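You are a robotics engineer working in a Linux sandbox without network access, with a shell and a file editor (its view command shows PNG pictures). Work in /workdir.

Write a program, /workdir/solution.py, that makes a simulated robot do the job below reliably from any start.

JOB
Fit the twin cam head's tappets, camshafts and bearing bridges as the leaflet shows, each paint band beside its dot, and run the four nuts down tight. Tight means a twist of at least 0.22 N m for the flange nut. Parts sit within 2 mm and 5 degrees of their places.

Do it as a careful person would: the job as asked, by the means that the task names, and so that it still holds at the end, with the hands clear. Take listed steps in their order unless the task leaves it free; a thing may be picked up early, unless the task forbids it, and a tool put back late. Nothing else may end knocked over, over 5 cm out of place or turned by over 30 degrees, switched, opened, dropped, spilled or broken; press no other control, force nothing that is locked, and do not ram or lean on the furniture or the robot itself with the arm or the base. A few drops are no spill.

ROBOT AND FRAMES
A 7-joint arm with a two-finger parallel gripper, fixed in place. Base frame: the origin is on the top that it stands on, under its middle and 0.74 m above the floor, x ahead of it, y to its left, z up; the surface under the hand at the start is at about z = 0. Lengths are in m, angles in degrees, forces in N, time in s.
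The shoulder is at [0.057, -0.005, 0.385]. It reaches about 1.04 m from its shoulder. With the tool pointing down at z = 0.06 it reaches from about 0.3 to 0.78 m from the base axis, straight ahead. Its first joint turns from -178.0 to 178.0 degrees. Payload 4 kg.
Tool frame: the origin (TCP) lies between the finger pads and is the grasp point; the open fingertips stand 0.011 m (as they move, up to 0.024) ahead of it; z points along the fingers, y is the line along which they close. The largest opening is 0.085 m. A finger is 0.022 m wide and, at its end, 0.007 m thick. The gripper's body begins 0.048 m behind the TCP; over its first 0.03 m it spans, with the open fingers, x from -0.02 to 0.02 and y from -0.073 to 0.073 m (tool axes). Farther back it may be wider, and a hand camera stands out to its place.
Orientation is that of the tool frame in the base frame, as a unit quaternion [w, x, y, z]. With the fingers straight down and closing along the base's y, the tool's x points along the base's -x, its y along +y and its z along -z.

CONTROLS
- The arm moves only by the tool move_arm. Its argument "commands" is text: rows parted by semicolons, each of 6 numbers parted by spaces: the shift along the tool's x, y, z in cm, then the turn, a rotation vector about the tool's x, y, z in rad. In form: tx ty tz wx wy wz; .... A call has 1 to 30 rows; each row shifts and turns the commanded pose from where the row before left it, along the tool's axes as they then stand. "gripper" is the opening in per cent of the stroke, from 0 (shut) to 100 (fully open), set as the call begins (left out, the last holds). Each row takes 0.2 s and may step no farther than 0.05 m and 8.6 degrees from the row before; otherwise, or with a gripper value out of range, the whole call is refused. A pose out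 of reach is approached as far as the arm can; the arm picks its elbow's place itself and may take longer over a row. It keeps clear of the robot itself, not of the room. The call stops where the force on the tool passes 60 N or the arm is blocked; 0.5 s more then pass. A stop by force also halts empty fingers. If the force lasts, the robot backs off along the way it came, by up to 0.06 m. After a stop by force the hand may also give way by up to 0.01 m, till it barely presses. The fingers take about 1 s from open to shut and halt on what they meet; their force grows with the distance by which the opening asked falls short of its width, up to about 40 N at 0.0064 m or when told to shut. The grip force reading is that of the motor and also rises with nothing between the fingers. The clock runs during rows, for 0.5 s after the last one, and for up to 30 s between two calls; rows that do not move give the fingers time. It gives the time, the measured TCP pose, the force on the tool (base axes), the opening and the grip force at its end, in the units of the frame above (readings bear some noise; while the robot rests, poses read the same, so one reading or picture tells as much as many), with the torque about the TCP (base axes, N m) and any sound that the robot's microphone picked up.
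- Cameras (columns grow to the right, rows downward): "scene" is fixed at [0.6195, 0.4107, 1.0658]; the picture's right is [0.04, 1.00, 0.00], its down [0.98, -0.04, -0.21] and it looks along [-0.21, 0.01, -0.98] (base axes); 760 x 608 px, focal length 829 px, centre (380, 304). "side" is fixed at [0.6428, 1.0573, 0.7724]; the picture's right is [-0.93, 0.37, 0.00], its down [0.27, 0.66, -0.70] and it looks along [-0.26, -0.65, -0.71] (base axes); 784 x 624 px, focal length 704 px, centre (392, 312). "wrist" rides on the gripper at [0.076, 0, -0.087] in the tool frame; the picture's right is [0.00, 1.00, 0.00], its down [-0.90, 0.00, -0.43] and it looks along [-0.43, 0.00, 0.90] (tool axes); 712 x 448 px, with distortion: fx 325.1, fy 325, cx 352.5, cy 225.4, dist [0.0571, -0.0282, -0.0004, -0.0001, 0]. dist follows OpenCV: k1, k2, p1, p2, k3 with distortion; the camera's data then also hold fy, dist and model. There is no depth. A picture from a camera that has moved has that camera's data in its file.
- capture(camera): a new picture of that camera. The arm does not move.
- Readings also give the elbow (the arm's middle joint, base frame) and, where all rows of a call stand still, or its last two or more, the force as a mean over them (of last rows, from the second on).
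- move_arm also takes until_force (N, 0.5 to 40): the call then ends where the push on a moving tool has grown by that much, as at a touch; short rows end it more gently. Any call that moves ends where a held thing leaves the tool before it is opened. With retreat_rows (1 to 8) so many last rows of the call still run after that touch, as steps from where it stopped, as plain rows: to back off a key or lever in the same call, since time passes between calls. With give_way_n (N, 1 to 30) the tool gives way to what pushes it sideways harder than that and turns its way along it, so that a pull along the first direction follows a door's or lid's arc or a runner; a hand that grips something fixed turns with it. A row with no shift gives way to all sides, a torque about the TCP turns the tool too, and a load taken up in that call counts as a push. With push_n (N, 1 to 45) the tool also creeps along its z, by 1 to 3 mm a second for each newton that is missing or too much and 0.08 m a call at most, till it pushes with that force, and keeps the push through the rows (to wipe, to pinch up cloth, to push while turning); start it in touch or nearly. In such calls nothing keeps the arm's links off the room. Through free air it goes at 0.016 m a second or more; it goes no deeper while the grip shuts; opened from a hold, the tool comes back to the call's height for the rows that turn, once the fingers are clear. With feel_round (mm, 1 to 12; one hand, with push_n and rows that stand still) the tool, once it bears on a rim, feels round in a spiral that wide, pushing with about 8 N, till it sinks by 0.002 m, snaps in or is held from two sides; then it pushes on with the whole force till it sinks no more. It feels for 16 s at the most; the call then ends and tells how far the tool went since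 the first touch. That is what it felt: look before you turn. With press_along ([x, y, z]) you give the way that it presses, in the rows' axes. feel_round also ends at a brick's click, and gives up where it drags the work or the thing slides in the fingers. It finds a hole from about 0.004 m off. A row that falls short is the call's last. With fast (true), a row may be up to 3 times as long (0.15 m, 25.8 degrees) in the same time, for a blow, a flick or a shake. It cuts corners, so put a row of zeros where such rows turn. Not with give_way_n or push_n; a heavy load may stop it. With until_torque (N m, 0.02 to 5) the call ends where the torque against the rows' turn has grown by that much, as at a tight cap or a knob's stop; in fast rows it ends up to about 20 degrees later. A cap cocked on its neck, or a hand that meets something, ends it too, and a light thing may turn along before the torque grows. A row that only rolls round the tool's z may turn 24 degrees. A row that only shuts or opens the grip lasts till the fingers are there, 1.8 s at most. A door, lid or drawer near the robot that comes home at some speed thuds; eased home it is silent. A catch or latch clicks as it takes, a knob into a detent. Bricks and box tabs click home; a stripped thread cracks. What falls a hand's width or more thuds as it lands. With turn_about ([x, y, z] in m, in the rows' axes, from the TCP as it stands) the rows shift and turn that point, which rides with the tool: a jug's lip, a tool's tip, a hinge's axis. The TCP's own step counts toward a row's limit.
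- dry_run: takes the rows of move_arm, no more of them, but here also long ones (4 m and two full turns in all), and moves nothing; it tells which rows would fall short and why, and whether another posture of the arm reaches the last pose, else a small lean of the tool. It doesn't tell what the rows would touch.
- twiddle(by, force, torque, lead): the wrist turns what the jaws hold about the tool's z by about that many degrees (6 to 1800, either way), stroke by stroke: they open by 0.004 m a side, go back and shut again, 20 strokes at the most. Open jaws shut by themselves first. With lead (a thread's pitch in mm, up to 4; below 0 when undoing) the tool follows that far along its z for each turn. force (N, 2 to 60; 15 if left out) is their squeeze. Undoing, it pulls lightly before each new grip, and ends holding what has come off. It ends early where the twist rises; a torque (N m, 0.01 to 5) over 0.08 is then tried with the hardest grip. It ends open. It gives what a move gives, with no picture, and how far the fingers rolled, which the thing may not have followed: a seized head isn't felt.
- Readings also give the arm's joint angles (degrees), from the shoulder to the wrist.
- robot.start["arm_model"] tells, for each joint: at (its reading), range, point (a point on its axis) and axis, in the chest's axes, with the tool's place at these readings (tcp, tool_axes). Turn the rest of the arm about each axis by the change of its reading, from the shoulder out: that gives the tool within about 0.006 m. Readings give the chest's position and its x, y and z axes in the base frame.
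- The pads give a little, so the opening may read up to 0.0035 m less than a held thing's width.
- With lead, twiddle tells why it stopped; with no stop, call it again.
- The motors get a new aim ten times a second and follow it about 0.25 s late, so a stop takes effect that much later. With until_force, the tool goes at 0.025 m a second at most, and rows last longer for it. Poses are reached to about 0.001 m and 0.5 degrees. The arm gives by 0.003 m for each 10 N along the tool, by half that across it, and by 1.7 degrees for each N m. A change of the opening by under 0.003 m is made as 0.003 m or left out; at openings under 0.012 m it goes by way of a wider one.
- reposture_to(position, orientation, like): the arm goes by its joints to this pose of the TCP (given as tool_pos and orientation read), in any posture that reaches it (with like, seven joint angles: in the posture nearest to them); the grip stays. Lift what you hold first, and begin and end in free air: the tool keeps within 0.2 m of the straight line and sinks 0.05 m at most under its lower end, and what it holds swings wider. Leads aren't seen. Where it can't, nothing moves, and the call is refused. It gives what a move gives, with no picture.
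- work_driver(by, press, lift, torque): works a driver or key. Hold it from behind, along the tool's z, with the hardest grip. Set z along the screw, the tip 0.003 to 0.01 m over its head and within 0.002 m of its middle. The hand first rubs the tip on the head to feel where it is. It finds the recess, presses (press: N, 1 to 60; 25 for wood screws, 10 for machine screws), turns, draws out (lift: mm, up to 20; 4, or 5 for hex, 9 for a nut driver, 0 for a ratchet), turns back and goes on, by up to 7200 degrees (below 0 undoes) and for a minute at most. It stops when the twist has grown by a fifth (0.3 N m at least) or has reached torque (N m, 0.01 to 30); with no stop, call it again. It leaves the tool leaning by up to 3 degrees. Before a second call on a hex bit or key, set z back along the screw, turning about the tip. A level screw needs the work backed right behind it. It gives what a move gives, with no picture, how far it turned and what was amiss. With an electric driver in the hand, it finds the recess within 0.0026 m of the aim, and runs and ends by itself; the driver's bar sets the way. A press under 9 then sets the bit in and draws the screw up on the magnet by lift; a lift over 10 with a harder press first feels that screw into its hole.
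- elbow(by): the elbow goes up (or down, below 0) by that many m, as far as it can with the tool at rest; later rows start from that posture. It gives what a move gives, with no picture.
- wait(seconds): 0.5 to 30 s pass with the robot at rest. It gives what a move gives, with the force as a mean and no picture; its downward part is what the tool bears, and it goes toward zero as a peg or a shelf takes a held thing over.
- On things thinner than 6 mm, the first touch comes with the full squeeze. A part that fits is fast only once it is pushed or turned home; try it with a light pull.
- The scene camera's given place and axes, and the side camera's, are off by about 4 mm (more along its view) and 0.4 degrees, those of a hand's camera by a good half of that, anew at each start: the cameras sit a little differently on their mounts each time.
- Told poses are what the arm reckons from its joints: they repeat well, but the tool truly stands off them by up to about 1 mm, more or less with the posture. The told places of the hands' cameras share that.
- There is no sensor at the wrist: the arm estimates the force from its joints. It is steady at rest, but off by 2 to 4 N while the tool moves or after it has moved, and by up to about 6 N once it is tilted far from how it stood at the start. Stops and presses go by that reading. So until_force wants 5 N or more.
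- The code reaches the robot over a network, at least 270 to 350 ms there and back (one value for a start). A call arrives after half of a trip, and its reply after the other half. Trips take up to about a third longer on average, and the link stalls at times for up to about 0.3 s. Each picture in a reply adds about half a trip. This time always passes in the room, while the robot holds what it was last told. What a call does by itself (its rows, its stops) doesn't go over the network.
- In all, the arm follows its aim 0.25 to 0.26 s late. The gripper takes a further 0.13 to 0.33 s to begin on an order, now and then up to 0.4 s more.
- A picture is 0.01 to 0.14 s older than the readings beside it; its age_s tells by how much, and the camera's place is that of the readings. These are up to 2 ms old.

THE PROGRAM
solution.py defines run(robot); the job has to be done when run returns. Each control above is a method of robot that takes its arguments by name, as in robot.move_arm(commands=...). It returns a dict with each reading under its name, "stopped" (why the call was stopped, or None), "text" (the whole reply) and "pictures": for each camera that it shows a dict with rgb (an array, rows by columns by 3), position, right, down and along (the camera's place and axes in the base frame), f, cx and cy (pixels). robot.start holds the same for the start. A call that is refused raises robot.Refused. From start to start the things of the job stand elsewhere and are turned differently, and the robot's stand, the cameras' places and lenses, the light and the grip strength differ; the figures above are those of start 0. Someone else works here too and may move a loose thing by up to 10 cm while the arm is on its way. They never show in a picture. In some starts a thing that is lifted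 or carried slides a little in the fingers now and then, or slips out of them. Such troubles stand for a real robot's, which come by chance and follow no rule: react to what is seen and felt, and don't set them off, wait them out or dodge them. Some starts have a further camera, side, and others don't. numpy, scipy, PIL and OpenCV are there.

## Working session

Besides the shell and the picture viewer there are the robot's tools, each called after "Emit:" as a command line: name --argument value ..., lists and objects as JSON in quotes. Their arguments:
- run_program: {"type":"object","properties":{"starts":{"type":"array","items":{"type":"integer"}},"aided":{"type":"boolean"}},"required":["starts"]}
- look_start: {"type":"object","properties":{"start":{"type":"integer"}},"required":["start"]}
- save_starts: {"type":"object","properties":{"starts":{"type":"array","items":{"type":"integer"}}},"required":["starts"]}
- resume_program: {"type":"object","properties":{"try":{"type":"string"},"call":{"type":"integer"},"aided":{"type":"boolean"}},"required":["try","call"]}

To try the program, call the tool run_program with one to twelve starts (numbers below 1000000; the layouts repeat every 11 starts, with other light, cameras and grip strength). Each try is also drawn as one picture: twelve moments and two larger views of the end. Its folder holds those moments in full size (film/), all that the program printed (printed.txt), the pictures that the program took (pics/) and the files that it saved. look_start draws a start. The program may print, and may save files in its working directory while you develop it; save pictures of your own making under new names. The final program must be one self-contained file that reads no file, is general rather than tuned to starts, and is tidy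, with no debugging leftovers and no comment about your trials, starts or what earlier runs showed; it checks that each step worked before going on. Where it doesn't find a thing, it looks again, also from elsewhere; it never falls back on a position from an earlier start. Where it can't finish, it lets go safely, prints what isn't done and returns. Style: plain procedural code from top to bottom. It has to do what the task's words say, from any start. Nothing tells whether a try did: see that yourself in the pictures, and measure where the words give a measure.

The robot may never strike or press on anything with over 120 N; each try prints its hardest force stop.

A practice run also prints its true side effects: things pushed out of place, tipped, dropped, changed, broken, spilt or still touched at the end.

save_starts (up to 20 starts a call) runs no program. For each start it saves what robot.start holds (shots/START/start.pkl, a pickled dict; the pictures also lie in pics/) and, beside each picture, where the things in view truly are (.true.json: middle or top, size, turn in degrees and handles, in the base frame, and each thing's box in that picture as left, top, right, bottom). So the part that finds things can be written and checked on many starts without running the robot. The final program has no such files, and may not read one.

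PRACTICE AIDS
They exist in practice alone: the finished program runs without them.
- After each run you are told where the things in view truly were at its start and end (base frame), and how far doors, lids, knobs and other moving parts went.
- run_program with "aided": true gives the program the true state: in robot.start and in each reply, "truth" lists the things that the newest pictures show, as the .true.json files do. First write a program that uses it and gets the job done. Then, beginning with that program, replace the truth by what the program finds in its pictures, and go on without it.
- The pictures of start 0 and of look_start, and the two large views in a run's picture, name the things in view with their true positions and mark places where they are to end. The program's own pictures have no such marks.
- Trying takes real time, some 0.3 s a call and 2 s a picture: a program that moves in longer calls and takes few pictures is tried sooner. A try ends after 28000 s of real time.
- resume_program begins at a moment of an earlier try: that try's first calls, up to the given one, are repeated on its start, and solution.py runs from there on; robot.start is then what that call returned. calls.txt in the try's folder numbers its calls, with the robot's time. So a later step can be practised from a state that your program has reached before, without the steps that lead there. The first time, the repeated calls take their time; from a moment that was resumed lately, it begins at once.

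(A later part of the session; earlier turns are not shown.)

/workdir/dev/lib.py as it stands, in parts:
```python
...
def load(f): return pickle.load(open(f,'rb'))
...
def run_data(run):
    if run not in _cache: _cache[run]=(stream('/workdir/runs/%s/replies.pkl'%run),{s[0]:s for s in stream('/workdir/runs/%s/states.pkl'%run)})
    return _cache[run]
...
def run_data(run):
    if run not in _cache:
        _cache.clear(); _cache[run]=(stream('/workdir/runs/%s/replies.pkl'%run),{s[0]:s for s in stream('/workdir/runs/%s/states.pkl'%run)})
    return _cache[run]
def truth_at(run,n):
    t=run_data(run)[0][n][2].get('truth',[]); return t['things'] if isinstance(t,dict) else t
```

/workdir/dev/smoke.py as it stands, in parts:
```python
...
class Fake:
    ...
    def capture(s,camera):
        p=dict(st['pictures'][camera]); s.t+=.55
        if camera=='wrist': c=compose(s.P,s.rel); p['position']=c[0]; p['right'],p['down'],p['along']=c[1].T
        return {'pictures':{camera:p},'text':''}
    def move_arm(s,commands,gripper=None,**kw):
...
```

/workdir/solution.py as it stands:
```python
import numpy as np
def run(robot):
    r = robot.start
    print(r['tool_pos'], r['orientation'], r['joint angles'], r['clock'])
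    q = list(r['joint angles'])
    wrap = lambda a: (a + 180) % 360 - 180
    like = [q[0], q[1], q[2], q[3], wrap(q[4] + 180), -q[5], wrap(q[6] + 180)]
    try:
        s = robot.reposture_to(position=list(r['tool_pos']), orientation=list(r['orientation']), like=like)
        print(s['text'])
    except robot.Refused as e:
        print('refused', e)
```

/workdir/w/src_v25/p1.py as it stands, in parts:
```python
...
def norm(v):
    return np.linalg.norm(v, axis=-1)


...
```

View /workdir/runs/027_start45/film.png

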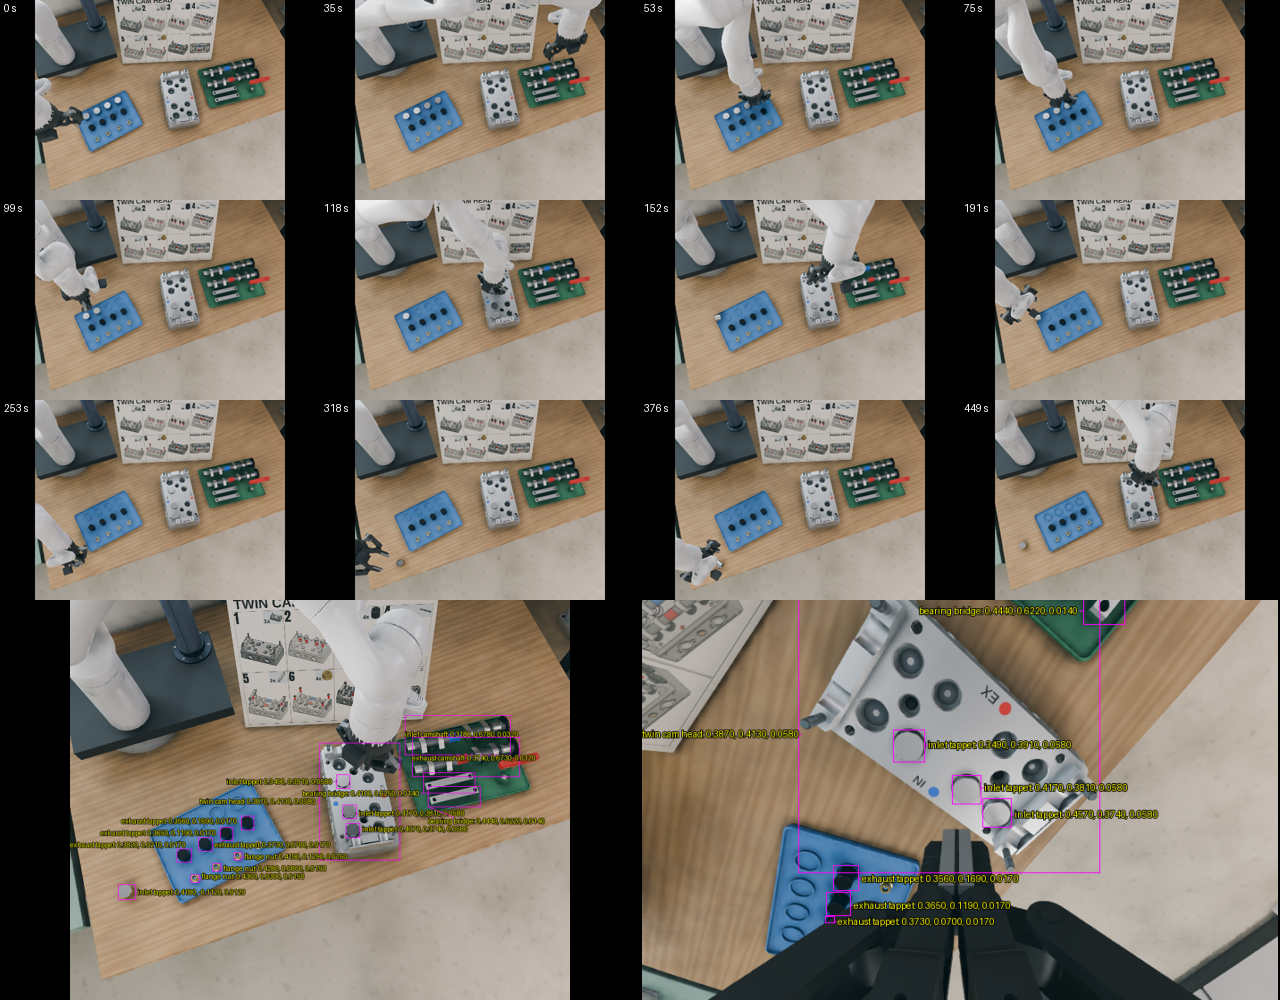

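```bash
cd /workdir && for r in 026_start43 026_start50 026_start48; do echo == $r; grep -B14 "< run_down" runs/$r/log.txt | grep -E "^ +#[0-9]+ t|< run_down" | sed -E 's/^ +//; s/stopped in row ([0-9]+).*/STOP \1/' | cut -c1-150 | head -28; done; ls dev w | head -150 | tr '\n' ' '
```

```text
== 026_start43
#351 t642.6 1r <[429.4 445.9 132.5] y-178.7 l[-0.  -0.1]> e[-0.6 -0.2  0.1] F[ 0.5 -0.3  2.2] T0.09 g12.7/26 j7 100 gap=0 
#352 t648.1 22r <[428.8 446.3 130.1] y-119.5 l[-0.1 -0.1]> e[-1.2  0.2 -1.3] F[-2.1 -1.8 -0.3] T-0.06 g12.7/27 j7 -137 until_torque=0.22 
#353 t649.6 1r <[429.9 445.7 131.1] y-119.6 l[-0.1 -0.2]> e[-0.1 -0.4 -0.3] F[0.7 0.5 0.2] T-0.03 g21.1/0 j7 -136 gap=0.021 
#354 t655.0 21r <[430.  445.9 136.1] y-179.2 l[-0.  -0.1]> e[-0.  -0.2 -0.3] F[ 0.5 -1.6  1.3] T-0.03 g21.1/0 j7 101  
#356 t656.8 1r <[430.  446.2 131.3] y-179.5 l[-0.  -0.1]> e[-0.  -0.1 -0.1] F[ 0.8 -0.7  2.6] T0.09 g21.1/0 j7 100  
#357 t658.3 1r <[429.9 446.2 131. ] y-179.5 l[-0.  -0.1]> e[-0.1 -0.1 -0.4] F[ 0.5 -0.8  2.3] T0.09 g12.7/27 j7 100 gap=0 
#358 t660.3 21r <[429.7 445.4 130.2] y134.1 l[ 0.3 -0. ]> e[-0.3 -0.9 -0.2] F[-0.9 -2.   0.5] T0.05 g13.2/27 j7 68 until_torque=0.22 STOP 6
#359 t661.5 2r <[430.  445.1 130.2] y130.3 l[0.3 0.1]> e[ 0.3 -0.3  0. ] F[ 0.9 -1.2  1.6] T0.24 g13.7/27 j7 65  
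#360 t662.8 2r <[429.7 445.3 130.2] y126.6 l[0.2 0.2]> e[ 0.  -0.1  0. ] F[ 1.1 -1.3  0.8] T0.20 g13.9/27 j7 62  
#361 t664.3 1r <[429.7 445.3 130.3] y125.9 l[0.2 0.2]> e[ 0.  -0.1  0.1] F[ 1.2 -1.3  0.4] T-0.03 g20.8/0 j7 61 gap=0.021 
#362 t665.5 2r <[429.5 445.3 165.5] y125.9 l[0.3 0.2]> e[-0.2 -0.1  0.3] F[ 1.  -1.5  0. ] T-0.13 g20.8/0 j7 62  
< run_down  True
#425 t804.0 22r <[423.6 353.9 130.5] y-126.3 l[-0.1  0.1]> e[-0.2  1.5 -0.9] F[0.5 1.4 1.6] T0.02 g12.7/27 j7 -135 until_torque=0.22 
#426 t805.3 2r <[422.2 351.4 130.7] y-126.4 l[-0.6  0.1]> e[ 1.7  2.2 -0.7] F[3.1 3.4 0.6] T0.01 g12.7/26 j7 -135  
#427 t807.2 1r <[422.3 351.4 130.8] y-126.4 l[-0.6  0.1]> e[ 1.8  2.2 -0.6] F[ 1.3 -2.3  0.5] T0.04 g21.1/0 j7 -135 gap=0.021 
#428 t812.5 21r <[420.5 348.9 135.9] y173.9 l[ 0.  -0.3]> e[ 0.  -0.3 -0.5] F[ 0.4 -0.2  1.2] T0.03 g21.1/0 j7 98  
#430 t814.1 1r <[422.4 350.5 131.2] y174.7 l[0.3 0.1]> e[-0.6  0.  -0.2] F[ 0.6 -1.   0.8] T0.07 g21.1/0 j7 99  
#431 t815.7 1r <[422.6 350.6 131.5] y174.6 l[0.2 0.1]> e[-0.4  0.1  0.1] F[ 0.3 -1.1  1.6] T0.06 g13.2/27 j7 99 gap=0 
#432 t817.6 22r <[422.4 350.2 131.2] y134.6 l[0.2 0.4]> e[-0.6 -0.3  0.8] F[ 0.7 -0.7  1.7] T0.22 g13.2/27 j7 69 until_torque=0.22 STOP 5
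#433 t818.9 2r <[422.5 350.1 131.1] y130.8 l[0.3 0.4]> e[ 0.1 -0.1 -0.1] F[ 1.4 -1.4  2.2] T0.37 g13.7/27 j7 66  
#434 t820.1 2r <[422.5 350.  131.1] y126.8 l[0.3 0.4]> e[ 0.1 -0.2 -0.1] F[ 1.1 -0.9  0.5] T0.26 g13.9/27 j7 63  
#435 t821.9 1r <[422.4 350.  131.3] y126.5 l[0.3 0.5]> e[ 0.  -0.2  0.1] F[ 0.5 -1.   0.7] T0.08 g20.8/0 j7 63 gap=0.021 
#436 t823.1 2r <[423.2 349.8 167.1] y126.5 l[0.3 0.4]> e[ 0.8 -0.4  0.9] F[ 0.5 -1.1 -1.3] T-0.13 g20.8/0 j7 64  
< run_down  True
#503 t969.6 2r <[225.5 464.6 131.3] y-99.9 l[-0.7  0. ]> e[ 1.8  3.8 -0.1] F[0.1 7.4 1.4] T0.08 g12.7/27 j7 -135  
#504 t971.4 1r <[225.5 464.6 131.3] y-100.1 l[-0.7  0. ]> e[ 1.8  3.8 -0.1] F[-0.6 -1.2  1.2] T0.02 g21.1/0 j7 -135 gap=0.021 
#505 t976.6 21r <[223.  460.6 136.5] y-159.7 l[-0.1 -0.3]> e[-0.7 -0.2  0.1] F[ 0.7 -1.1  0.8] T-0.08 g21.1/0 j7 96  
#507 t978.4 1r <[226.2 464.4 130.9] y-160.0 l[-0.  -0.2]> e[-0.2 -0.5 -0.4] F[-0.3 -2.3  1.6] T0.02 g21.1/0 j7 96  
== 026_start50
#420 t785.7 1r <[468.6 421.6 132.9] y175.0 l[0.2 0.4]> e[0.5 0.6 0.4] F[-1.9 -0.4  0.3] T-0.18 g21.2/0 j7 100  
#421 t787.2 1r <[468.4 421.3 132.7] y175.0 l[0.2 0.4]> e[0.3 0.3 0.2] F[-2.3 -1.9  0.8] T-0.15 g13.2/30 j7 100 gap=0 
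#422 t793.1 21r <[467.8 421.8 130.3] y-124.6 l[-0.  -0.3]> e[-0.3  0.8 -1.2] F[-2.9  1.5  0. ] T-0.11 g12.8/30 j7 -138 until_torque=0.22 
#423 t794.6 1r <[468.2 420.8 131.7] y-124.5 l[-0.  -0.3]> e[ 0.1 -0.2  0.2] F[-2.5 -0.9  0.4] T-0.10 g21.2/0 j7 -138 gap=0.021 
#424 t800.2 21r <[468.2 421.1 136.3] y175.8 tilt180 to0> e[ 0.1  0.1 -0.2] F[-1.   1.2 -0.9] T-0.08 g21.2/0 j7 102  
#426 t802.0 1r <[468.4 421.5 131.3] y175.3 l[ 0.  -0.1]> e[ 0.2  0.5 -0.1] F[-1.6 -0.5  0.4] T-0.04 g21.2/0 j7 102  
#427 t803.4 1r <[468.4 421.1 131.5] y175.3 l[ 0.  -0.1]> e[0.2 0.1 0.1] F[-2.1 -1.3  0.5] T-0.04 g12.8/30 j7 102 gap=0 
#428 t809.7 21r <[467.4 421.3 130.3] y-71.4 l[-0.  -0.2]> e[-0.8  0.3 -0.1] F[-2.6  1.   2.4] T0.00 g14.0/30 j7 -98 until_torque=0.22 STOP 19
#429 t811.2 1r <[467.7 420.8 130.2] y-71.4 l[-0.1 -0.2]> e[ 0.3 -0.5 -0.1] F[-1.4  0.5  3.1] T-0.13 g20.8/0 j7 -98 gap=0.021 
#430 t812.6 2r <[467.3 421.1 165.5] y-71.4 l[-0.1 -0.1]> e[-0.1 -0.2  0.2] F[-0.7  0.2 -1.9] T-0.13 g20.8/0 j7 -99  
< run_down  True
#493 t950.0 2r <[436.1 333.6 132.8] y-177.3 l[ 0.2 -0. ]> e[ 0.1 -0.5  0.3] F[-2.3 -0.6  1.5] T-0.10 g21.2/0 j7 107  
#494 t951.5 1r <[435.9 334.3 133.1] y-177.4 l[ 0.1 -0.1]> e[-0.1  0.2  0.6] F[-1.8  1.1  1.3] T-0.09 g12.8/30 j7 107 gap=0 
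#495 t957.1 22r <[435.8 335.  131.7] y-128.7 l[ 0.1 -0. ]> e[-0.2  0.9  0.2] F[-3.3  2.3 -0.1] T-0.03 g12.8/30 j7 -133 until_torque=0.22 
#496 t958.4 2r <[435.5 334.9 131.7] y-128.7 l[-0.5  0.2]> e[4.  2.8 0.2] F[ 3.4  6.7 -0.2] T0.00 g12.8/30 j7 -132  
#497 t960.3 1r <[435.6 334.8 131.7] y-128.9 l[-0.5  0.2]> e[4.1 2.7 0.2] F[-2.1 -0.1 -0.1] T-0.04 g21.2/0 j7 -132 gap=0.021 
#498 t965.5 21r <[431.7 332.2 137.1] y172.0 l[ 0.  -0.3]> e[0.2 0.1 0.6] F[-0.7 -1.  -0.4] T-0.21 g21.2/0 j7 99  
#500 t967.3 1r <[436.5 333.4 131.2] y175.4 l[0.3 0. ]> e[ 0.1 -1.  -0.2] F[-0.9  0.6  0.4] T-0.02 g21.2/0 j7 102  
#501 t968.9 1r <[436.3 334.5 131.4] y175.4 l[ 0.4 -0.2]> e[-0.1  0.1  0. ] F[-0.1  2.5  0.4] T-0.08 g12.8/30 j7 102 gap=0 
#502 t972.5 22r <[436.  335.2 130.4] y48.1 l[-0.1  0.2]> e[-0.4  0.8  0. ] F[-0.2  0.2  0.9] T0.03 g14.0/30 j7 4 until_torque=0.22 STOP 12
#503 t973.9 1r <[435.2 334.4 130.6] y48.2 l[-0.1  0.2]> e[-0.8 -0.8  0.2] F[-0.8 -0.4  1.6] T0.00 g20.8/0 j7 4 gap=0.021 
#504 t975.2 2r <[435.4 334.7 166.1] y48.2 l[-0.   0.3]> e[-0.6 -0.5  0.7] F[-1.5 -0.8 -1.2] T-0.19 g20.8/0 j7 4  
< run_down  True
#569 t1125.1 3r <[278.9 499.7 131.6] y-103.8 l[-0.6  0.3]> e[3.  4.7 0.2] F[ 2.4 10.7  1.1] T-0.11 g12.8/29 j7 -135  
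#570 t1127.0 1r <[279.  499.7 131.7] y-103.9 l[-0.6  0.3]> e[3.1 4.7 0.3] F[-1.9  1.   1.1] T-0.15 g21.2/0 j7 -135 gap=0.021 
#571 t1132.4 21r <[276.1 495.4 136.2] y-163.6 l[ 0.1 -0.1]> e[ 0.2  0.4 -0.2] F[-0.7 -1.1 -0.3] T-0.16 g21.2/0 j7 100  
#573 t1134.2 1r <[280.3 498.5 131. ] y-161.4 l[ 0.1 -0.1]> e[ 0.2 -0.3 -0.3] F[-0.8 -0.9  0.9] T-0.14 g21.2/0 j7 102  
#574 t1135.7 1r <[280.  498.9 131.3] y-161.4 l[-0.1 -0.3]> e[-0.1  0.1 -0. ] F[-1.5  0.1  1. ] T-0.12 g12.8/30 j7 102 gap=0 
== 026_start48
#381 t675.6 21r <[313.5 437.9 135.5] y178.6 l[ 0.  -0.3]> e[ 0.3 -0.4  0.2] F[-0.8 -2.8 -0.3] T-0.05 g21.2/0 j7 88  
#383 t677.4 1r <[313.5 437.5 130.7] y178.3 l[0.2 0.3]> e[-0.2  0.1 -0.6] F[-1.  -1.2 -0.5] T-0.02 g21.2/0 j7 88  
#384 t678.8 1r <[313.3 437.4 131.4] y178.4 l[0.1 0.1]> e[-0.4  0.   0.1] F[-0.1 -0.7  0.6] T-0.02 g13.2/28 j7 88 gap=0 
#385 t680.3 21r <[313.3 437.4 131.1] y165.5 l[0.2 0.3]> e[-0.4  0.   0.8] F[-0.8  0.2  1.2] T-0.03 g13.2/28 j7 79 until_torque=0.22 STOP 4
#386 t681.5 2r <[313.3 437.4 131.1] y162.2 l[0.2 0.1]> e[0. 0. 0.] F[ 0.1 -1.2  1.6] T0.28 g12.8/28 j7 77  
#387 t682.8 2r <[313.3 437.4 131.1] y158.3 l[0.2 0.2]> e[0. 0. 0.] F[-0.1 -0.8  0. ] T0.21 g13.2/28 j7 73  
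#388 t684.0 2r <[313.2 437.4 131.1] y154.5 l[0.2 0.2]> e[-0.1  0.   0. ] F[-0.7 -0.1  0.4] T0.31 g13.2/28 j7 70  
#389 t685.3 2r <[313.3 437.3 131.1] y150.3 l[0.3 0.2]> e[ 0.  -0.1  0. ] F[-0.9 -0.2  0.3] T0.29 g13.6/28 j7 67  
#390 t686.6 2r <[313.2 437.4 131.1] y146.2 l[0.3 0.2]> e[-0.1  0.   0. ] F[-0.3 -2.2  0.2] T0.20 g14.0/28 j7 64  
#391 t688.4 1r <[313.2 437.4 131.1] y146.1 l[0.3 0.2]> e[-0.1  0.   0. ] F[-0.4 -1.2 -0.1] T0.01 g21.2/0 j7 64 gap=0.021 
#392 t689.7 2r <[313.6 437.6 166.6] y146.1 l[0.3 0.2]> e[0.3 0.2 0.5] F[-1.2  0.3 -1.1] T-0.18 g21.2/0 j7 65  
< run_down  True
#491 t868.4 1r <[406.5 418.2 132.2] y-179.4 l[ 0.2 -0. ]> e[-0.3  0.3 -0.2] F[ 0.3 -1.   1.1] T0.08 g21.2/0 j7 99  
#492 t870.0 1r <[406.9 417.9 132.2] y-179.4 l[ 0.2 -0. ]> e[ 0.1  0.  -0.2] F[ 0.4 -1.5  1.1] T0.07 g12.8/28 j7 99 gap=0 
#493 t875.4 22r <[406.3 418.5 131. ] y-120.0 l[-0.1 -0.4]> e[-0.5  0.6 -0.4] F[-2.7  0.3  0.5] T-0.04 g12.8/28 j7 -136 until_torque=0.22 
#494 t876.8 1r <[406.9 417.7 130.9] y-119.8 l[-0.  -0.3]> e[ 0.1 -0.2 -0.5] F[-0.5 -0.3  0.5] T0.02 g21.2/0 j7 -136 gap=0.021 
#495 t882.2 21r <[406.8 417.8 136.1] y-179.5 l[ 0.2 -0.1]> e[ 0.  -0.1 -0.3] F[-0.2 -1.2 -0.1] T0.08 g21.2/0 j7 99  
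#497 t883.9 1r <[407.1 418.2 131.5] y-179.8 l[ 0.2 -0. ]> e[0.3 0.3 0.1] F[-1.1 -0.8  1.7] T0.11 g21.2/0 j7 98  
#498 t885.5 1r <[407.1 417.9 131.6] y-179.8 l[ 0.2 -0. ]> e[ 0.3 -0.   0.2] F[-0.9 -1.9  1.8] T0.14 g12.8/28 j7 98 gap=0 
#499 t890.7 21r <[406.6 417.6 130.8] y-28.5 l[-0.1 -0.1]> e[-0.2 -0.3  0.4] F[-1.4 -0.2 -1.2] T0.13 g13.6/28 j7 -64 until_torque=0.22 STOP 17
#500 t892.0 2r <[406.9 417.3 130.8] y-32.2 l[-0.3 -0.1]> e[ 0.3 -0.3  0. ] F[-1.9 -0.6 -0.2] T0.16 g14.0/28 j7 -67  
#501 t893.4 1r <[406.9 417.2 130.7] y-32.8 l[-0.3 -0.1]> e[ 0.3 -0.4 -0.1] F[-1.6 -0.6  0. ] T-0.03 g20.8/0 j7 -68 gap=0.021 
#502 t894.7 2r <[407.6 417.8 166.6] y-32.7 l[-0.4  0. ]> e[1.  0.2 0.8] F[ 0.8 -1.  -0.7] T-0.23 g20.8/0 j7 -68  
< run_down  True
#575 t1045.3 1r <[271.  236.2 131.7] y160.2 tilt180 to0> e[ 0.4 -0.1 -0.6] F[-1.2  0.4  0. ] T0.06 g21.2/0 j7 64  
#576 t1046.7 1r <[271.1 236.  131.9] y160.2 l[ 0.  -0.1]> e[ 0.5 -0.3 -0.4] F[-0.9  1.6  0.8] T0.04 g12.8/28 j7 64 gap=0 
#577 t1052.1 20r <[270.6 237.3 130.8] y-121.7 l[-0.1 -0.1]> e[ 0.   1.  -0.5] F[-1.7  2.2  0.4] T-0.07 g12.8/28 j7 -117 until_torque=0.22 
#578 t1053.4 1r <[271.3 235.6 130.7] y-121.8 l[-0.1  0.1]> e[ 0.7 -0.7 -0.6] F[-1.5 -0.5  0.8] T-0.07 g21.2/0 j7 -117 gap=0.021 
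dev: base0.py base1.py build.py e1.py e2.py e3.py e4.py e5.py e6.py e7.py e8.py ed.py lib.py mont.py o_cam.py o_mix.py o_tap.py off.py pics.py sm.sh smoke.py tail.py x_deep.py x_drop.py x_offset.py x_short.py x_slip.py x_truth.py  w: a.png b.png ba.pkl c.png camcases.pkl camcases2.pkl drops.py dry.pkl e1.py e24.py e25.py e26.py e30.py e31.py e32.py e33.py e34.py e35.py ends020.pkl i_0.png i_1.png i_10.png i_11.png i_2.png i_3.png i_4.png i_5.png i_6.png i_7.png i_8.png i_9.png insp.py m0.png m1.png m2.png mount0.pkl o.txt o1.txt o2.txt smoke sol_026.py src_v14 src_v16 src_v19 src_v20 src_v21 src_v22 src_v23 src_v24 src_v25 sus.py t1.py t10.py t11.py t12.py t13.py t14.py t15.py t16.py t17.py t18.py t19.py t2.py t20.py t21.py t22.py t23.py t24.py t25.py t26.py t27.py t28.py t29.py t3.py t30.py t31.py t4.py t40.py t41.py t42.py t43.py t44.py t45.py t46.py t47.py t48.py t5.py t50.py t51.py t52.py t53.py t54.py t55.py t56.py t57.py t58.py t59.py t6.py t60.py t61.py t62.py t63.py t64.py t65.py t66.py t67.py t68.py t69.py t7.py t70.py t71.py t72.py t73.py t74.py t75.py t76.py t77.py t8.py t9.py 
```

```bash
cd /workdir && cat > w/t78.py <<'EOF'
exec(open('/workdir/dev/lib.py').read())
R,S=run_data('025_start28')
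for t in truth_at('025_start28',810):
    if 'nut' in t['name']: print(t)
import json,glob
f=sorted(glob.glob('/workdir/shots/*/pics/*scene.true.json'))[0]; print(f)
d=json.load(open(f)); d=d['things'] if isinstance(d,dict) else d
print([t['name'] for t in d]); print([t for t in d if 'driver' in t['name']])
print(R[-2][2]['text'])
EOF
python3 w/t78.py; grep -n "def driver_in" -A22 src/p2.py; sed -n 353,357p runs/026_start43/calls.txt; grep -n "#35[4-6] " -A2 runs/026_start43/log.txt | cut -c1-200; grep END runs/026_start43/log.txt; ls runs/026_start43/pics | head -20
```

```text
{'name': 'flange nut', 'centre': [0.255, 0.419, 0.109], 'size': [0.017, 0.017, 0.008], 'yaw': -15.0, 'tilt': 0, 'foot_top_z': [0.105, 0.114]}
{'name': 'flange nut', 'centre': [0.293, 0.506, 0.108], 'size': [0.017, 0.017, 0.008], 'yaw': 116.0, 'tilt': 0, 'foot_top_z': [0.104, 0.112]}
{'name': 'flange nut', 'centre': [0.444, 0.337, 0.108], 'size': [0.017, 0.017, 0.008], 'yaw': -155.0, 'tilt': 0, 'foot_top_z': [0.104, 0.112]}
/workdir/shots/0/pics/000_scene.true.json
['twin cam head', 'inlet tappet', 'inlet tappet', 'inlet tappet', 'inlet tappet', 'inlet camshaft', 'exhaust tappet', 'exhaust tappet', 'exhaust tappet', 'exhaust tappet', 'exhaust camshaft', 'bearing bridge', 'bearing bridge', 'flange nut', 'flange nut', 'flange nut']
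[]
clock: 1476.8
tool_pos: [0.2566, 0.4151, 0.1666]
orientation: [-0.003, 0.782, 0.623, -0.006]
wrist_force: [-2.1, -0.1, 0.4]
torque: [0.07, -0.12, -0.03]
finger_gap: 0.0207
gripper_force: 0.0
joint angles: [59.9, 38.3, -6.2, 101.7, 5.0, 40.6, 8.4]
elbow: [0.1952, 0.2231, 0.7153]
joints allow a turn about the tool's z of: [240.0, -220.0]
chest position: [0.0001, -0.0002, 0.3848]
chest axes: [[1.0, 0.0, 0.0], [0.0, 1.0, 0.0], [0.0, 0.0, 1.0]]
537:def driver_in(cam, centre, half):
538-    """Boxes around the red handle of the nut driver, which stands tall among the parts."""
539-    flat, places = plan_view(cam, vec(*centre[:2], 0.1), half, 0.002)
540-    mask = (tinge(flat, 'red') > 0.2).astype(np.uint8)
541-    boxes = []
542-    for patch in cv2.findContours(mask, cv2.RETR_EXTERNAL, cv2.CHAIN_APPROX_SIMPLE)[0]:
543-        (column, row), sides, angle = cv2.minAreaRect(patch)
544-        if 0.045 < max(sides) * 0.002 < 0.12 and min(sides) * 0.002 > 0.008:
545-            pose = places[0, 0] + 0.002 * vec(column, row, 0), spin((angle + 90 * (sides[1] > sides[0])) * DEG)
546-            boxes += [box(pose, (-0.05, 0.05), (-0.011, 0.011), (-0.015, 0.01)),
547-                      box(pose, (-0.013, 0.013), (-0.013, 0.013), (-0.1, -0.065))]
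548-    return boxes
549-
550-
551-HUES = {'inlet tappet': ('grey', -0.11), 'exhaust tappet': ('black', 0.36), 'inlet camshaft': ('blue', 0.14),
552-        'exhaust camshaft': ('red', 0.14), 'bridge': ('grey', -0.11), 'nut': ('brass', 0.06)}
553-
554-
555-def likeness(kind, rgb):
556-    """From -1 to 1, how much the colours are those of the part."""
557-    name, least = HUES[kind]
558-    return np.tanh((tinge(rgb, name) - least) / 0.04)
559-
353 649.6 s move_arm
354 655.0 s move_arm
355 655.4 s capture
356 656.8 s move_arm
357 658.3 s move_arm
706:      #354 t655.0 21r <[430.  445.9 136.1] y-179.2 l[-0.  -0.1]> e[-0.  -0.2 -0.3] F[ 0.5 -1.6  1.3] T-0.03 g21.1/0 j7 101  
707:      #355 pic wrist settle[0.5 0.2 0.4] e[0.2 0.  0.1]
708-      < fit find_nut {nut <[430.  446.2 112.6] y120.1> n55 s0.92 m0.58 d[-0.2 -0.   0. ] [-0.   0.  -0.2]}
709-      < find_nut  <[430.  446.2 112.6] y120.1>
710:      #356 t656.8 1r <[430.  446.2 131.3] y-179.5 l[-0.  -0.1]> e[-0.  -0.1 -0.1] F[ 0.8 -0.7  2.6] T0.09 g21.1/0 j7 100  
711-      #357 t658.3 1r <[429.9 446.2 131. ] y-179.5 l[-0.  -0.1]> e[-0.1 -0.1 -0.4] F[ 0.5 -0.8  2.3] T0.09 g12.7/27 j7 100 gap=0 
712-      #358 t660.3 21r <[429.7 445.4 130.2] y134.1 l[ 0.3 -0. ]> e[-0.3 -0.9 -0.2] F[-0.9 -2.   0.5] T0.05 g13.2/27 j7 68 until_torque=0.22 stopped in row 6: the torque grew by the amount asked; th
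END mount [ 0.8  3.5 -0.8] [0.1 1.7 1. ] balance [101.3  99.1  99.7]
000_scene.json
000_scene.png
000_side.json
000_side.png
000_wrist.json
000_wrist.png
001_scene.json
001_scene.png
005_wrist.json
005_wrist.png
007_wrist.json
007_wrist.png
010_wrist.json
010_wrist.png
012_wrist.json
012_wrist.png
014_scene.json
014_scene.png
017_wrist.json
017_wrist.png
```

```bash
cd /workdir && cat > w/x_head.py <<'EOF'
import numpy as np
from scipy.spatial.transform import Rotation
D = np.pi / 180
def run(robot):
    S = {'r': robot.start}
    def yaw():
        w, x, y, z = S['r']['orientation']; a = Rotation.from_quat([x, y, z, w]).as_matrix()[:, 0]
        return np.arctan2(a[1], a[0]) / D
    def mv(rows, note='', **kw):
        r = S['r'] = robot.move_arm(commands='; '.join('%.4f %.4f %.4f 0 0 %.5f' % (*[v / 10 for v in row[:3]], row[3] * D) for row in rows), **kw)
        print(note, 'p', np.round(np.array(r['tool_pos']) * 1000, 1), 'y%.1f' % yaw(), 'F', r['wrist_force'], 'T%.2f' % r['torque'][2], 'g%.1f/%.0f' % (r['finger_gap'] * 1000, r['gripper_force']), (r['stopped'] or '')[:40])
        return r
    def roll(a, dz=0, step=15, **kw):
        n = int(abs(a) / step) + 1
        return mv([(0, 0, dz / n, a / n)] * n, 'roll %.0f' % a, **kw)
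    def nut():
        r = robot.capture(camera='wrist'); t = r['truth']; t = t['things'] if isinstance(t, dict) else t
        p = np.array(r['tool_pos'])
        n = min((q for q in t if 'nut' in q['name']), key=lambda q: np.linalg.norm(np.array(q['centre']) - p))
        h = [q for q in t if 'head' in q['name']][0]
        print('NUT', n['centre'], n['yaw'], 'head', h['yaw'], h['centre'], 'REL', (n['yaw'] - h['yaw']) % 60)
        return n['yaw']
    def align(ny):
        roll((yaw() - ny) % 60 - 60)
    Z = (0, 0, 0, 0)
    shut = lambda: mv([Z], 'shut', gripper=0)
    wide = lambda: mv([Z], 'open', gripper=25)
EOF
cat w/x_head.py > solution.py; cat >> solution.py <<'EOF'
    nut(); mv([(0, 0, 5, 0)]); shut(); roll(28)
    for k in range(9):
        r = mv([Z, (0, 0, 0, 3)])
        if r['finger_gap'] > 0.0138: break
    wide(); align(nut()); shut()
    for k in range(12): mv([Z, (0, 0, 0, 3)])
    wide(); align(nut())
    print('--- 120 deg/s')
    for k in range(2):
        shut(); mv([(0, 0, 0, 23.9), Z]); wide(); align(nut())
    print('--- fast')
    for k in range(3):
        shut()
        try: mv([(0, 0, 0, 60), Z], fast=True)
        except robot.Refused as e:
            print(e); mv([(0, 0, 0, 25), (0, 0, 0, 25), Z], fast=True)
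        wide(); align(nut())
    print('--- press')
    for push in (15, 30):
        shut(); mv([Z] * 5, push_n=push)
        mv([(0, 0, 0, 3)] * 6, push_n=push); wide(); mv([(0, 0, -(0.1313 - S['r']['tool_pos'][2]) * 1000, 0)]); align(nut())
EOF
```

```text
(no output)
```

Emit:
resume_program --try "026_start43" --call 355 --aided true

```text
start 43: the program crashed; ended at 656 s after 1 calls; force stops 0; side effects: none; picture: runs/028_start43/film.png
truly, at the start (base frame, m): twin cam head middle [0.321, 0.405, 0.058], turned 175.0 degrees; inlet tappet middle [0.719, 0.319, 0.017], turned -177.0 degrees; inlet tappet middle [0.669, 0.316, 0.017], turned -177.0 degrees; inlet tappet middle [0.619, 0.313, 0.017], turned -177.0 degrees; inlet tappet middle [0.57, 0.31, 0.017], turned -177.0 degrees; inlet camshaft middle [0.033, 0.323, 0.032], turned -169.0 degrees; exhaust tappet middle [0.716, 0.374, 0.017], turned -177.0 degrees; exhaust tappet middle [0.666, 0.371, 0.017], turned -177.0 degrees; exhaust tappet middle [0.616, 0.368, 0.017], turned -177.0 degrees; exhaust tappet middle [0.566, 0.365, 0.017], turned -177.0 degrees; exhaust camshaft middle [0.022, 0.378, 0.032], turned -169.0 degrees; bearing bridge middle [0.058, 0.427, 0.014], turned 101.0 degrees; bearing bridge middle [0.052, 0.46, 0.014], turned 101.0 degrees; flange nut middle [0.713, 0.429, 0.015], turned -177.0 degrees; flange nut middle [0.663, 0.426, 0.015], turned -177.0 degrees; flange nut middle [0.613, 0.423, 0.015], turned -177.0 degrees
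truly, at the end (base frame, m): twin cam head middle [0.322, 0.407, 0.058], turned 175.0 degrees; inlet tappet middle [0.244, 0.385, 0.058], turned 30.0 degrees; inlet tappet middle [0.285, 0.382, 0.058], turned -150.0 degrees; inlet tappet middle [0.354, 0.376, 0.058], turned -151.0 degrees; inlet tappet middle [0.395, 0.373, 0.058], turned 0.0 degrees; inlet camshaft middle [0.313, 0.379, 0.086], turned 175.0 degrees; exhaust tappet middle [0.249, 0.441, 0.058], turned 6.0 degrees; exhaust tappet middle [0.29, 0.438, 0.058], turned -123.0 degrees; exhaust tappet middle [0.359, 0.432, 0.058], turned -151.0 degrees; exhaust tappet middle [0.399, 0.428, 0.058], turned 1.0 degrees; exhaust camshaft middle [0.317, 0.435, 0.086], turned 175.0 degrees; bearing bridge middle [0.425, 0.399, 0.095], turned -5.0 degrees; bearing bridge middle [0.22, 0.416, 0.095], turned 175.0 degrees; flange nut middle [0.712, 0.428, 0.015], turned -177.0 degrees; flange nut middle [0.662, 0.425, 0.015], turned -177.0 degrees; flange nut middle [0.612, 0.422, 0.015], turned -177.0 degrees
Traceback (most recent call last):
  File "solution.py", line 28, in run
    nut(); mv([(0, 0, 5, 0)]); shut(); roll(28)
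    ~~~^^
  File "solution.py", line 18, in nut
    p = np.array(r['tool_pos'])
                 ~^^^^^^^^^^^^
KeyError: 'tool_pos'
```

```bash
cd /workdir && sed -i "s/p = np.array(r\['tool_pos'\])$/p = np.array(S['r']['tool_pos'])/" w/x_head.py solution.py && sed -i "s/^    nut(); mv(\[(0, 0, 5, 0)\])/    mv([Z]); nut(); mv([(0, 0, 5, 0)])/" solution.py && cat > w/t78.py <<'EOF'
exec(open('/workdir/dev/lib.py').read())
for n in (328,404,441):
    print([(t['name'],t['centre']) for t in truth_at('025_start28',n) if 'nut' in t['name']], len(truth_at('025_start28',n)))
EOF
python3 w/t78.py;  grep -n "#429 " -A3 runs/026_start43/log.txt | cut -c1-200
```

```text
[('flange nut', [0.711, 0.453, 0.015]), ('flange nut', [0.664, 0.437, 0.015]), ('flange nut', [0.617, 0.421, 0.015])] 16
[('flange nut', [0.711, 0.453, 0.015]), ('flange nut', [0.664, 0.437, 0.015]), ('flange nut', [0.617, 0.421, 0.015])] 16
[('flange nut', [0.711, 0.453, 0.015]), ('flange nut', [0.663, 0.437, 0.015]), ('flange nut', [0.436, 0.334, 0.116])] 16
817:      #429 pic wrist settle[-0.  -0.2  0.1] e[-0.  -0.2 -0.2]
818-      < fit find_nut {nut <[423.  350.4 112.6] y-65.3> n53 s0.98 m0.59 d[0.2 0.1 0. ] [ 0.  -0.   0.6]}
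819-      < find_nut  <[423.  350.4 112.6] y-65.3>
820-      #430 t814.1 1r <[422.4 350.5 131.2] y174.7 l[0.3 0.1]> e[-0.6  0.  -0.2] F[ 0.6 -1.   0.8] T0.07 g21.1/0 j7 99  
```

```bash
cd /workdir && sed -i "s/^    mv(\[Z\]); nut(); mv(\[(0, 0, 5, 0)\]); shut(); roll(28)/    mv([Z]); nut(); mv([(-2, -1.6, 4.6, -0.8)]); shut(); roll(24)/" solution.py && tail -22 solution.py | head -4; python3 - <<'EOF'
import numpy as np
# shift wanted in base: (+2.0,+1.6); tool x = yaw dir, y = -left
y=np.radians(173.9); X=np.array([np.cos(y),np.sin(y)]); Y=np.array([np.sin(y),-np.cos(y)]); d=np.array([2.2,1.6]); print(d@X,d@Y)
EOF
```

```text
    wide = lambda: mv([Z], 'open', gripper=25)
    mv([Z]); nut(); mv([(-2, -1.6, 4.6, -0.8)]); shut(); roll(24)
    for k in range(9):
        r = mv([Z, (0, 0, 0, 3)])
-2.0175209629550768 1.8247216675528408
```

```bash
cd /workdir && sed -i "s/mv(\[(-2, -1.6, 4.6, -0.8)\])/mv([(-2, 1.8, 4.6, -0.8)])/" solution.py
```

```text
(no output)
```

Emit:
resume_program --try "026_start43" --call 429 --aided true

```text
start 43: the program ran to its end; ended at 908 s after 74 calls; force stops 0; side effects: cam bridge is still touched; picture: runs/029_start43/film.png
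truly, at the start (base frame, m): twin cam head middle [0.321, 0.405, 0.058], turned 175.0 degrees; inlet tappet middle [0.719, 0.319, 0.017], turned -177.0 degrees; inlet tappet middle [0.669, 0.316, 0.017], turned -177.0 degrees; inlet tappet middle [0.619, 0.313, 0.017], turned -177.0 degrees; inlet tappet middle [0.57, 0.31, 0.017], turned -177.0 degrees; inlet camshaft middle [0.033, 0.323, 0.032], turned -169.0 degrees; exhaust tappet middle [0.716, 0.374, 0.017], turned -177.0 degrees; exhaust tappet middle [0.666, 0.371, 0.017], turned -177.0 degrees; exhaust tappet middle [0.616, 0.368, 0.017], turned -177.0 degrees; exhaust tappet middle [0.566, 0.365, 0.017], turned -177.0 degrees; exhaust camshaft middle [0.022, 0.378, 0.032], turned -169.0 degrees; bearing bridge middle [0.058, 0.427, 0.014], turned 101.0 degrees; bearing bridge middle [0.052, 0.46, 0.014], turned 101.0 degrees; flange nut middle [0.713, 0.429, 0.015], turned -177.0 degrees; flange nut middle [0.663, 0.426, 0.015], turned -177.0 degrees; flange nut middle [0.613, 0.423, 0.015], turned -177.0 degrees
truly, at the end (base frame, m): twin cam head middle [0.325, 0.409, 0.058], turned 175.0 degrees; inlet tappet middle [0.247, 0.388, 0.058], turned 29.0 degrees; inlet tappet middle [0.288, 0.384, 0.058], turned -150.0 degrees; inlet tappet middle [0.357, 0.378, 0.058], turned -151.0 degrees; inlet tappet middle [0.397, 0.375, 0.058], turned 0.0 degrees; inlet camshaft middle [0.315, 0.382, 0.086], turned 175.0 degrees; exhaust tappet middle [0.252, 0.444, 0.058], turned 6.0 degrees; exhaust tappet middle [0.293, 0.44, 0.058], turned -123.0 degrees; exhaust tappet middle [0.361, 0.434, 0.058], turned -151.0 degrees; exhaust tappet middle [0.402, 0.43, 0.058], turned 0.0 degrees; exhaust camshaft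 middle [0.32, 0.438, 0.086], turned 175.0 degrees; bearing bridge middle [0.427, 0.401, 0.095], turned -5.0 degrees; bearing bridge middle [0.222, 0.418, 0.095], turned 175.0 degrees; flange nut middle [0.712, 0.428, 0.015], turned -177.0 degrees; flange nut middle [0.662, 0.425, 0.015], turned -176.0 degrees; flange nut middle [0.423, 0.353, 0.108], turned 165.0 degrees
, -2.2, 0.8] T-0.08 g14.9/27 
 p [421.5 350.9 131.5] y140.8 F [-0.7, -0.4, 0.7] T-0.14 g13.7/26 
open p [422.3 350.5 131.5] y141.2 F [0.6, -0.7, 0.1] T0.02 g21.6/0 
NUT [0.421, 0.35, 0.108] 165.0 head 175.0 [0.323, 0.407, 0.058] REL 50.0
roll -24 p [422.  350.3 131.5] y165.1 F [0.7, -0.9, 0.4] T-0.04 g21.6/0 
--- fast
shut p [422.  350.7 131.8] y164.9 F [0.9, -0.9, -0.1] T-0.02 g14.9/27 
row 1 steps farther than a row can; nothing moved
 p [421.6 350.6 131.8] y115.4 F [-0.4, -0.6, 1.1] T0.12 g14.9/27 
open p [421.7 350.6 131.8] y114.9 F [-0.4, -0.3, 1.0] T0.03 g21.6/0 
NUT [0.421, 0.35, 0.108] 165.0 head 175.0 [0.323, 0.407, 0.058] REL 50.0
roll -50 p [422.2 350.8 131.9] y165.4 F [0.2, -1.5, 0.4] T0.00 g21.6/0 
shut p [422.1 350.6 131.8] y165.2 F [0.2, -1.2, 0.8] T-0.01 g14.9/27 
row 1 steps farther than a row can; nothing moved
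 p [421.7 350.7 131.6] y115.1 F [-2.8, -1.9, 1.8] T0.12 g14.9/27 
open p [422.2 351.  131.8] y115.2 F [-0.8, -1.6, 0.9] T-0.02 g21.6/0 
NUT [0.421, 0.35, 0.108] 165.0 head 175.0 [0.323, 0.407, 0.058] REL 50.0
roll -50 p [421.9 350.5 131.8] y165.3 F [0.0, -0.9, -0.4] T0.06 g21.6/0 
shut p [421.8 350.8 131.6] y165.1 F [0.8, 0.0, 0.1] T0.05 g14.9/27 
row 1 steps farther than a row can; nothing moved
 p [421.7 350.3 131.6] y115.0 F [-0.4, -0.4, -0.9] T0.12 g14.9/27 
open p [421.6 350.2 131.5] y115.0 F [0.4, -1.1, -1.0] T-0.05 g21.6/0 
NUT [0.421, 0.35, 0.108] 165.0 head 175.0 [0.323, 0.407, 0.058] REL 50.0
roll -50 p [422.3 350.  131.5] y165.1 F [0.5, -0.8, 0.2] T0.06 g21.6/0 
--- press
shut p [422.2 350.5 131.7] y164.9 F [0.8, -0.5, 0.7] T0.07 g14.9/27 
 p [422.8 350.9 130.3] y164.9 F [-1.9, -4.0, 14.1] T0.04 g14.9/27 
 p [423.6 350.7 128.8] y147.0 F [-0.8, -4.6, 15.7] T-0.09 g14.4/27 
open p [423.5 350.7 128.7] y146.9 F [0.4, -1.3, 0.0] T-0.03 g21.1/0 
 p [424. 351. 128.] y146.8 F [1.6, -2.3, 7.1] T-0.02 g21.1/0 
NUT [0.422, 0.351, 0.108] 165.0 head 175.0 [0.324, 0.408, 0.058] REL 50.0
roll -18 p [425.5 351.7 127.9] y164.9 F [3.4, -1.7, 6.1] T0.01 g21.6/1 
shut p [424.5 351.1 128.8] y164.9 F [2.1, -1.9, 7.0] T0.03 g14.9/26 
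 p [424.9 351.6 128.4] y164.9 F [-1.9, -6.9, 29.7] T0.09 g14.9/27 
 p [425.7 350.6 128.3] y146.9 F [-1.1, -8.2, 29.9] T-0.09 g14.4/27 
open p [425.7 350.6 128.2] y146.8 F [-0.5, -0.9, 0.2] T0.00 g21.6/0 
 p [426.8 352.2 125.9] y147.1 F [3.5, -2.9, 17.4] T0.13 g32.4/2 
NUT [0.423, 0.353, 0.108] 165.0 head 175.0 [0.324, 0.409, 0.058] REL 50.0
roll -18 p [425.4 354.2 127.6] y165.1 F [0.0, -3.6, 23.1] T0.04 g21.1/10
```

```bash
cd /workdir && head -32 runs/029_start43/printed.txt; sed -i 's/roll((yaw() - ny) % 60 - 60)/roll((yaw() - ny - 30) % 60 - 60)/' solution.py w/x_head.py; sed -i 's/mv(\[(0, 0, -(0.1313 - S\[.r.\]\[.tool_pos.\]\[2\]) \* 1000, 0)\])/mv([(0, 0, -(0.1313 - S["r"]["tool_pos"][2]) * 1000 - 0.3 * push, 0)])/' solution.py; grep -n "0.1313" solution.py
```

```text
 p [419.8 348.7 136.2] y173.8 F [0.5, -0.2, 1.3] T0.03 g21.1/0 
NUT [0.421, 0.35, 0.108] -157.0 head 175.0 [0.323, 0.407, 0.058] REL 28.0
 p [421.5 350.8 132.1] y174.8 F [-0.5, -2.5, 2.0] T0.09 g21.1/0 
shut p [421.7 350.4 132.4] y174.8 F [-0.1, -3.7, 1.9] T0.07 g12.7/27 
roll 24 p [422.  349.9 132. ] y151.0 F [0.7, -2.1, 1.6] T0.01 g12.7/27 
 p [422.  350.  131.9] y148.0 F [0.8, -1.2, 1.4] T0.04 g12.7/27 
 p [422.  350.  131.9] y144.9 F [-1.2, -1.7, 1.5] T0.11 g12.7/27 
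 p [422.1 350.  131.9] y142.1 F [0.0, -1.7, 0.6] T0.15 g12.7/27 
 p [422.2 350.1 131.9] y139.1 F [-1.3, -4.2, 2.0] T0.10 g13.2/27 
 p [422.1 350.  131.9] y136.0 F [0.0, -3.6, 0.4] T0.23 g13.2/27 
 p [422.  350.  131.9] y133.3 F [0.5, -2.3, 0.8] T0.28 g13.2/27 
 p [421.9 350.2 131.9] y130.3 F [-0.2, -2.5, 1.1] T0.21 g13.7/27 
 p [422.  350.2 131.8] y127.3 F [0.9, -2.7, 1.1] T0.22 g13.9/26 
open p [422.2 350.3 131.8] y126.7 F [1.8, -1.2, 1.4] T0.02 g21.6/0 
NUT [0.421, 0.35, 0.108] 165.0 head 175.0 [0.323, 0.407, 0.058] REL 50.0
roll -38 p [422.2 350.8 131.3] y165.4 F [0.4, -0.7, 1.2] T0.04 g21.6/0 
shut p [422.3 350.7 131.3] y165.2 F [1.4, -1.6, 0.7] T0.05 g14.9/26 
 p [422.1 350.6 131.3] y162.3 F [1.2, -1.3, 0.3] T0.14 g14.9/27 
 p [422.4 350.4 131.3] y159.4 F [0.6, -2.2, 0.7] T0.10 g14.9/27 
 p [422.2 350.4 131.3] y156.3 F [0.6, -1.8, -0.4] T0.09 g14.9/26 
 p [422.3 350.3 131.3] y153.1 F [-0.4, -2.0, 0.5] T0.05 g14.9/26 
 p [422.2 350.3 131.3] y150.2 F [0.7, -0.5, 0.4] T0.03 g14.4/26 
 p [422.2 350.2 131.3] y147.0 F [-0.3, -1.4, 1.8] T0.00 g14.4/26 
 p [422.5 350.1 131.3] y144.1 F [0.2, 0.2, 1.7] T0.02 g13.9/26 
 p [422.1 350.3 131.3] y141.2 F [1.9, -3.3, 0.5] T0.00 g13.7/27 
 p [421.9 350.4 131.3] y138.1 F [0.1, -1.8, 0.4] T-0.11 g13.2/27 
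 p [422.  350.3 131.3] y135.3 F [0.1, -1.2, 0.8] T0.11 g12.7/26 
 p [421.8 350.4 131.3] y132.7 F [0.7, -1.1, 0.8] T0.25 g13.2/27 
 p [421.9 350.2 131.3] y129.5 F [0.7, -1.2, 1.6] T0.29 g13.7/27 
open p [421.8 350.2 131.3] y129.1 F [0.6, -0.4, 0.1] T0.01 g21.6/0 
NUT [0.421, 0.35, 0.108] 165.0 head 175.0 [0.323, 0.407, 0.058] REL 50.0
roll -36 p [422.2 349.9 131.8] y165.1 F [0.3, -0.8, 0.6] T-0.07 g21.6/0 
48:        mv([(0, 0, 0, 3)] * 6, push_n=push); wide(); mv([(0, 0, -(0.1313 - S["r"]["tool_pos"][2]) * 1000 - 0.3 * push, 0)]); align(nut())
```

```bash
cd /workdir && cat w/x_head.py > solution.py; cat >> solution.py <<'EOF'
    def level(z=0.1313):
        for _ in range(2): mv([(0, 0, (S['r']['tool_pos'][2] - z) * 1000, 0)], 'level')
    mv([Z]); nut(); mv([(-2, 1.8, 4.6, -0.8)]); shut(); roll(24)
    for k in range(9):
        r = mv([Z, (0, 0, 0, 3)])
        if r['finger_gap'] > 0.0138: break
    wide(); align(nut())
    print('--- 120 deg/s')
    for k in range(2):
        shut(); mv([(0, 0, 0, 23.9), Z]); wide(); align(nut())
    print('--- fast')
    for k in range(3):
        shut(); mv([(0, 0, 0, 25), (0, 0, 0, 25), (0, 0, 0, 25), Z], fast=True)
        wide(); align(nut())
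    print('--- press')
    for push in (15, 30, 40):
        shut(); mv([Z] * 8, push_n=push)
        for k in range(3): mv([(0, 0, 0, 3)] * 2, push_n=push)
        wide(); mv([(0, 0, -8, 0)]); level(); align(nut())
    mv([(0, 0, -30, 0)])
EOF
for f in runs/0*/log.txt; do grep -oE "g1[2-4]\.[0-9]/[0-9]+" $f | cut -d/ -f2 | sort -n | awk -v f=$f '{a[NR]=$1} END{if(NR>20) print substr(f,10,8), a[int(NR/2)]}'; done | sort -u | awk '{print $2}' | sort -n | tr '\n' ' '
```

```text
27 27 27 28 28 30 31 33 33 33 33 33 33 34 34 34 34 34 35 35 35 36 36 36 37 37 37 37 40 40 40 40 41 43 43 44 
```

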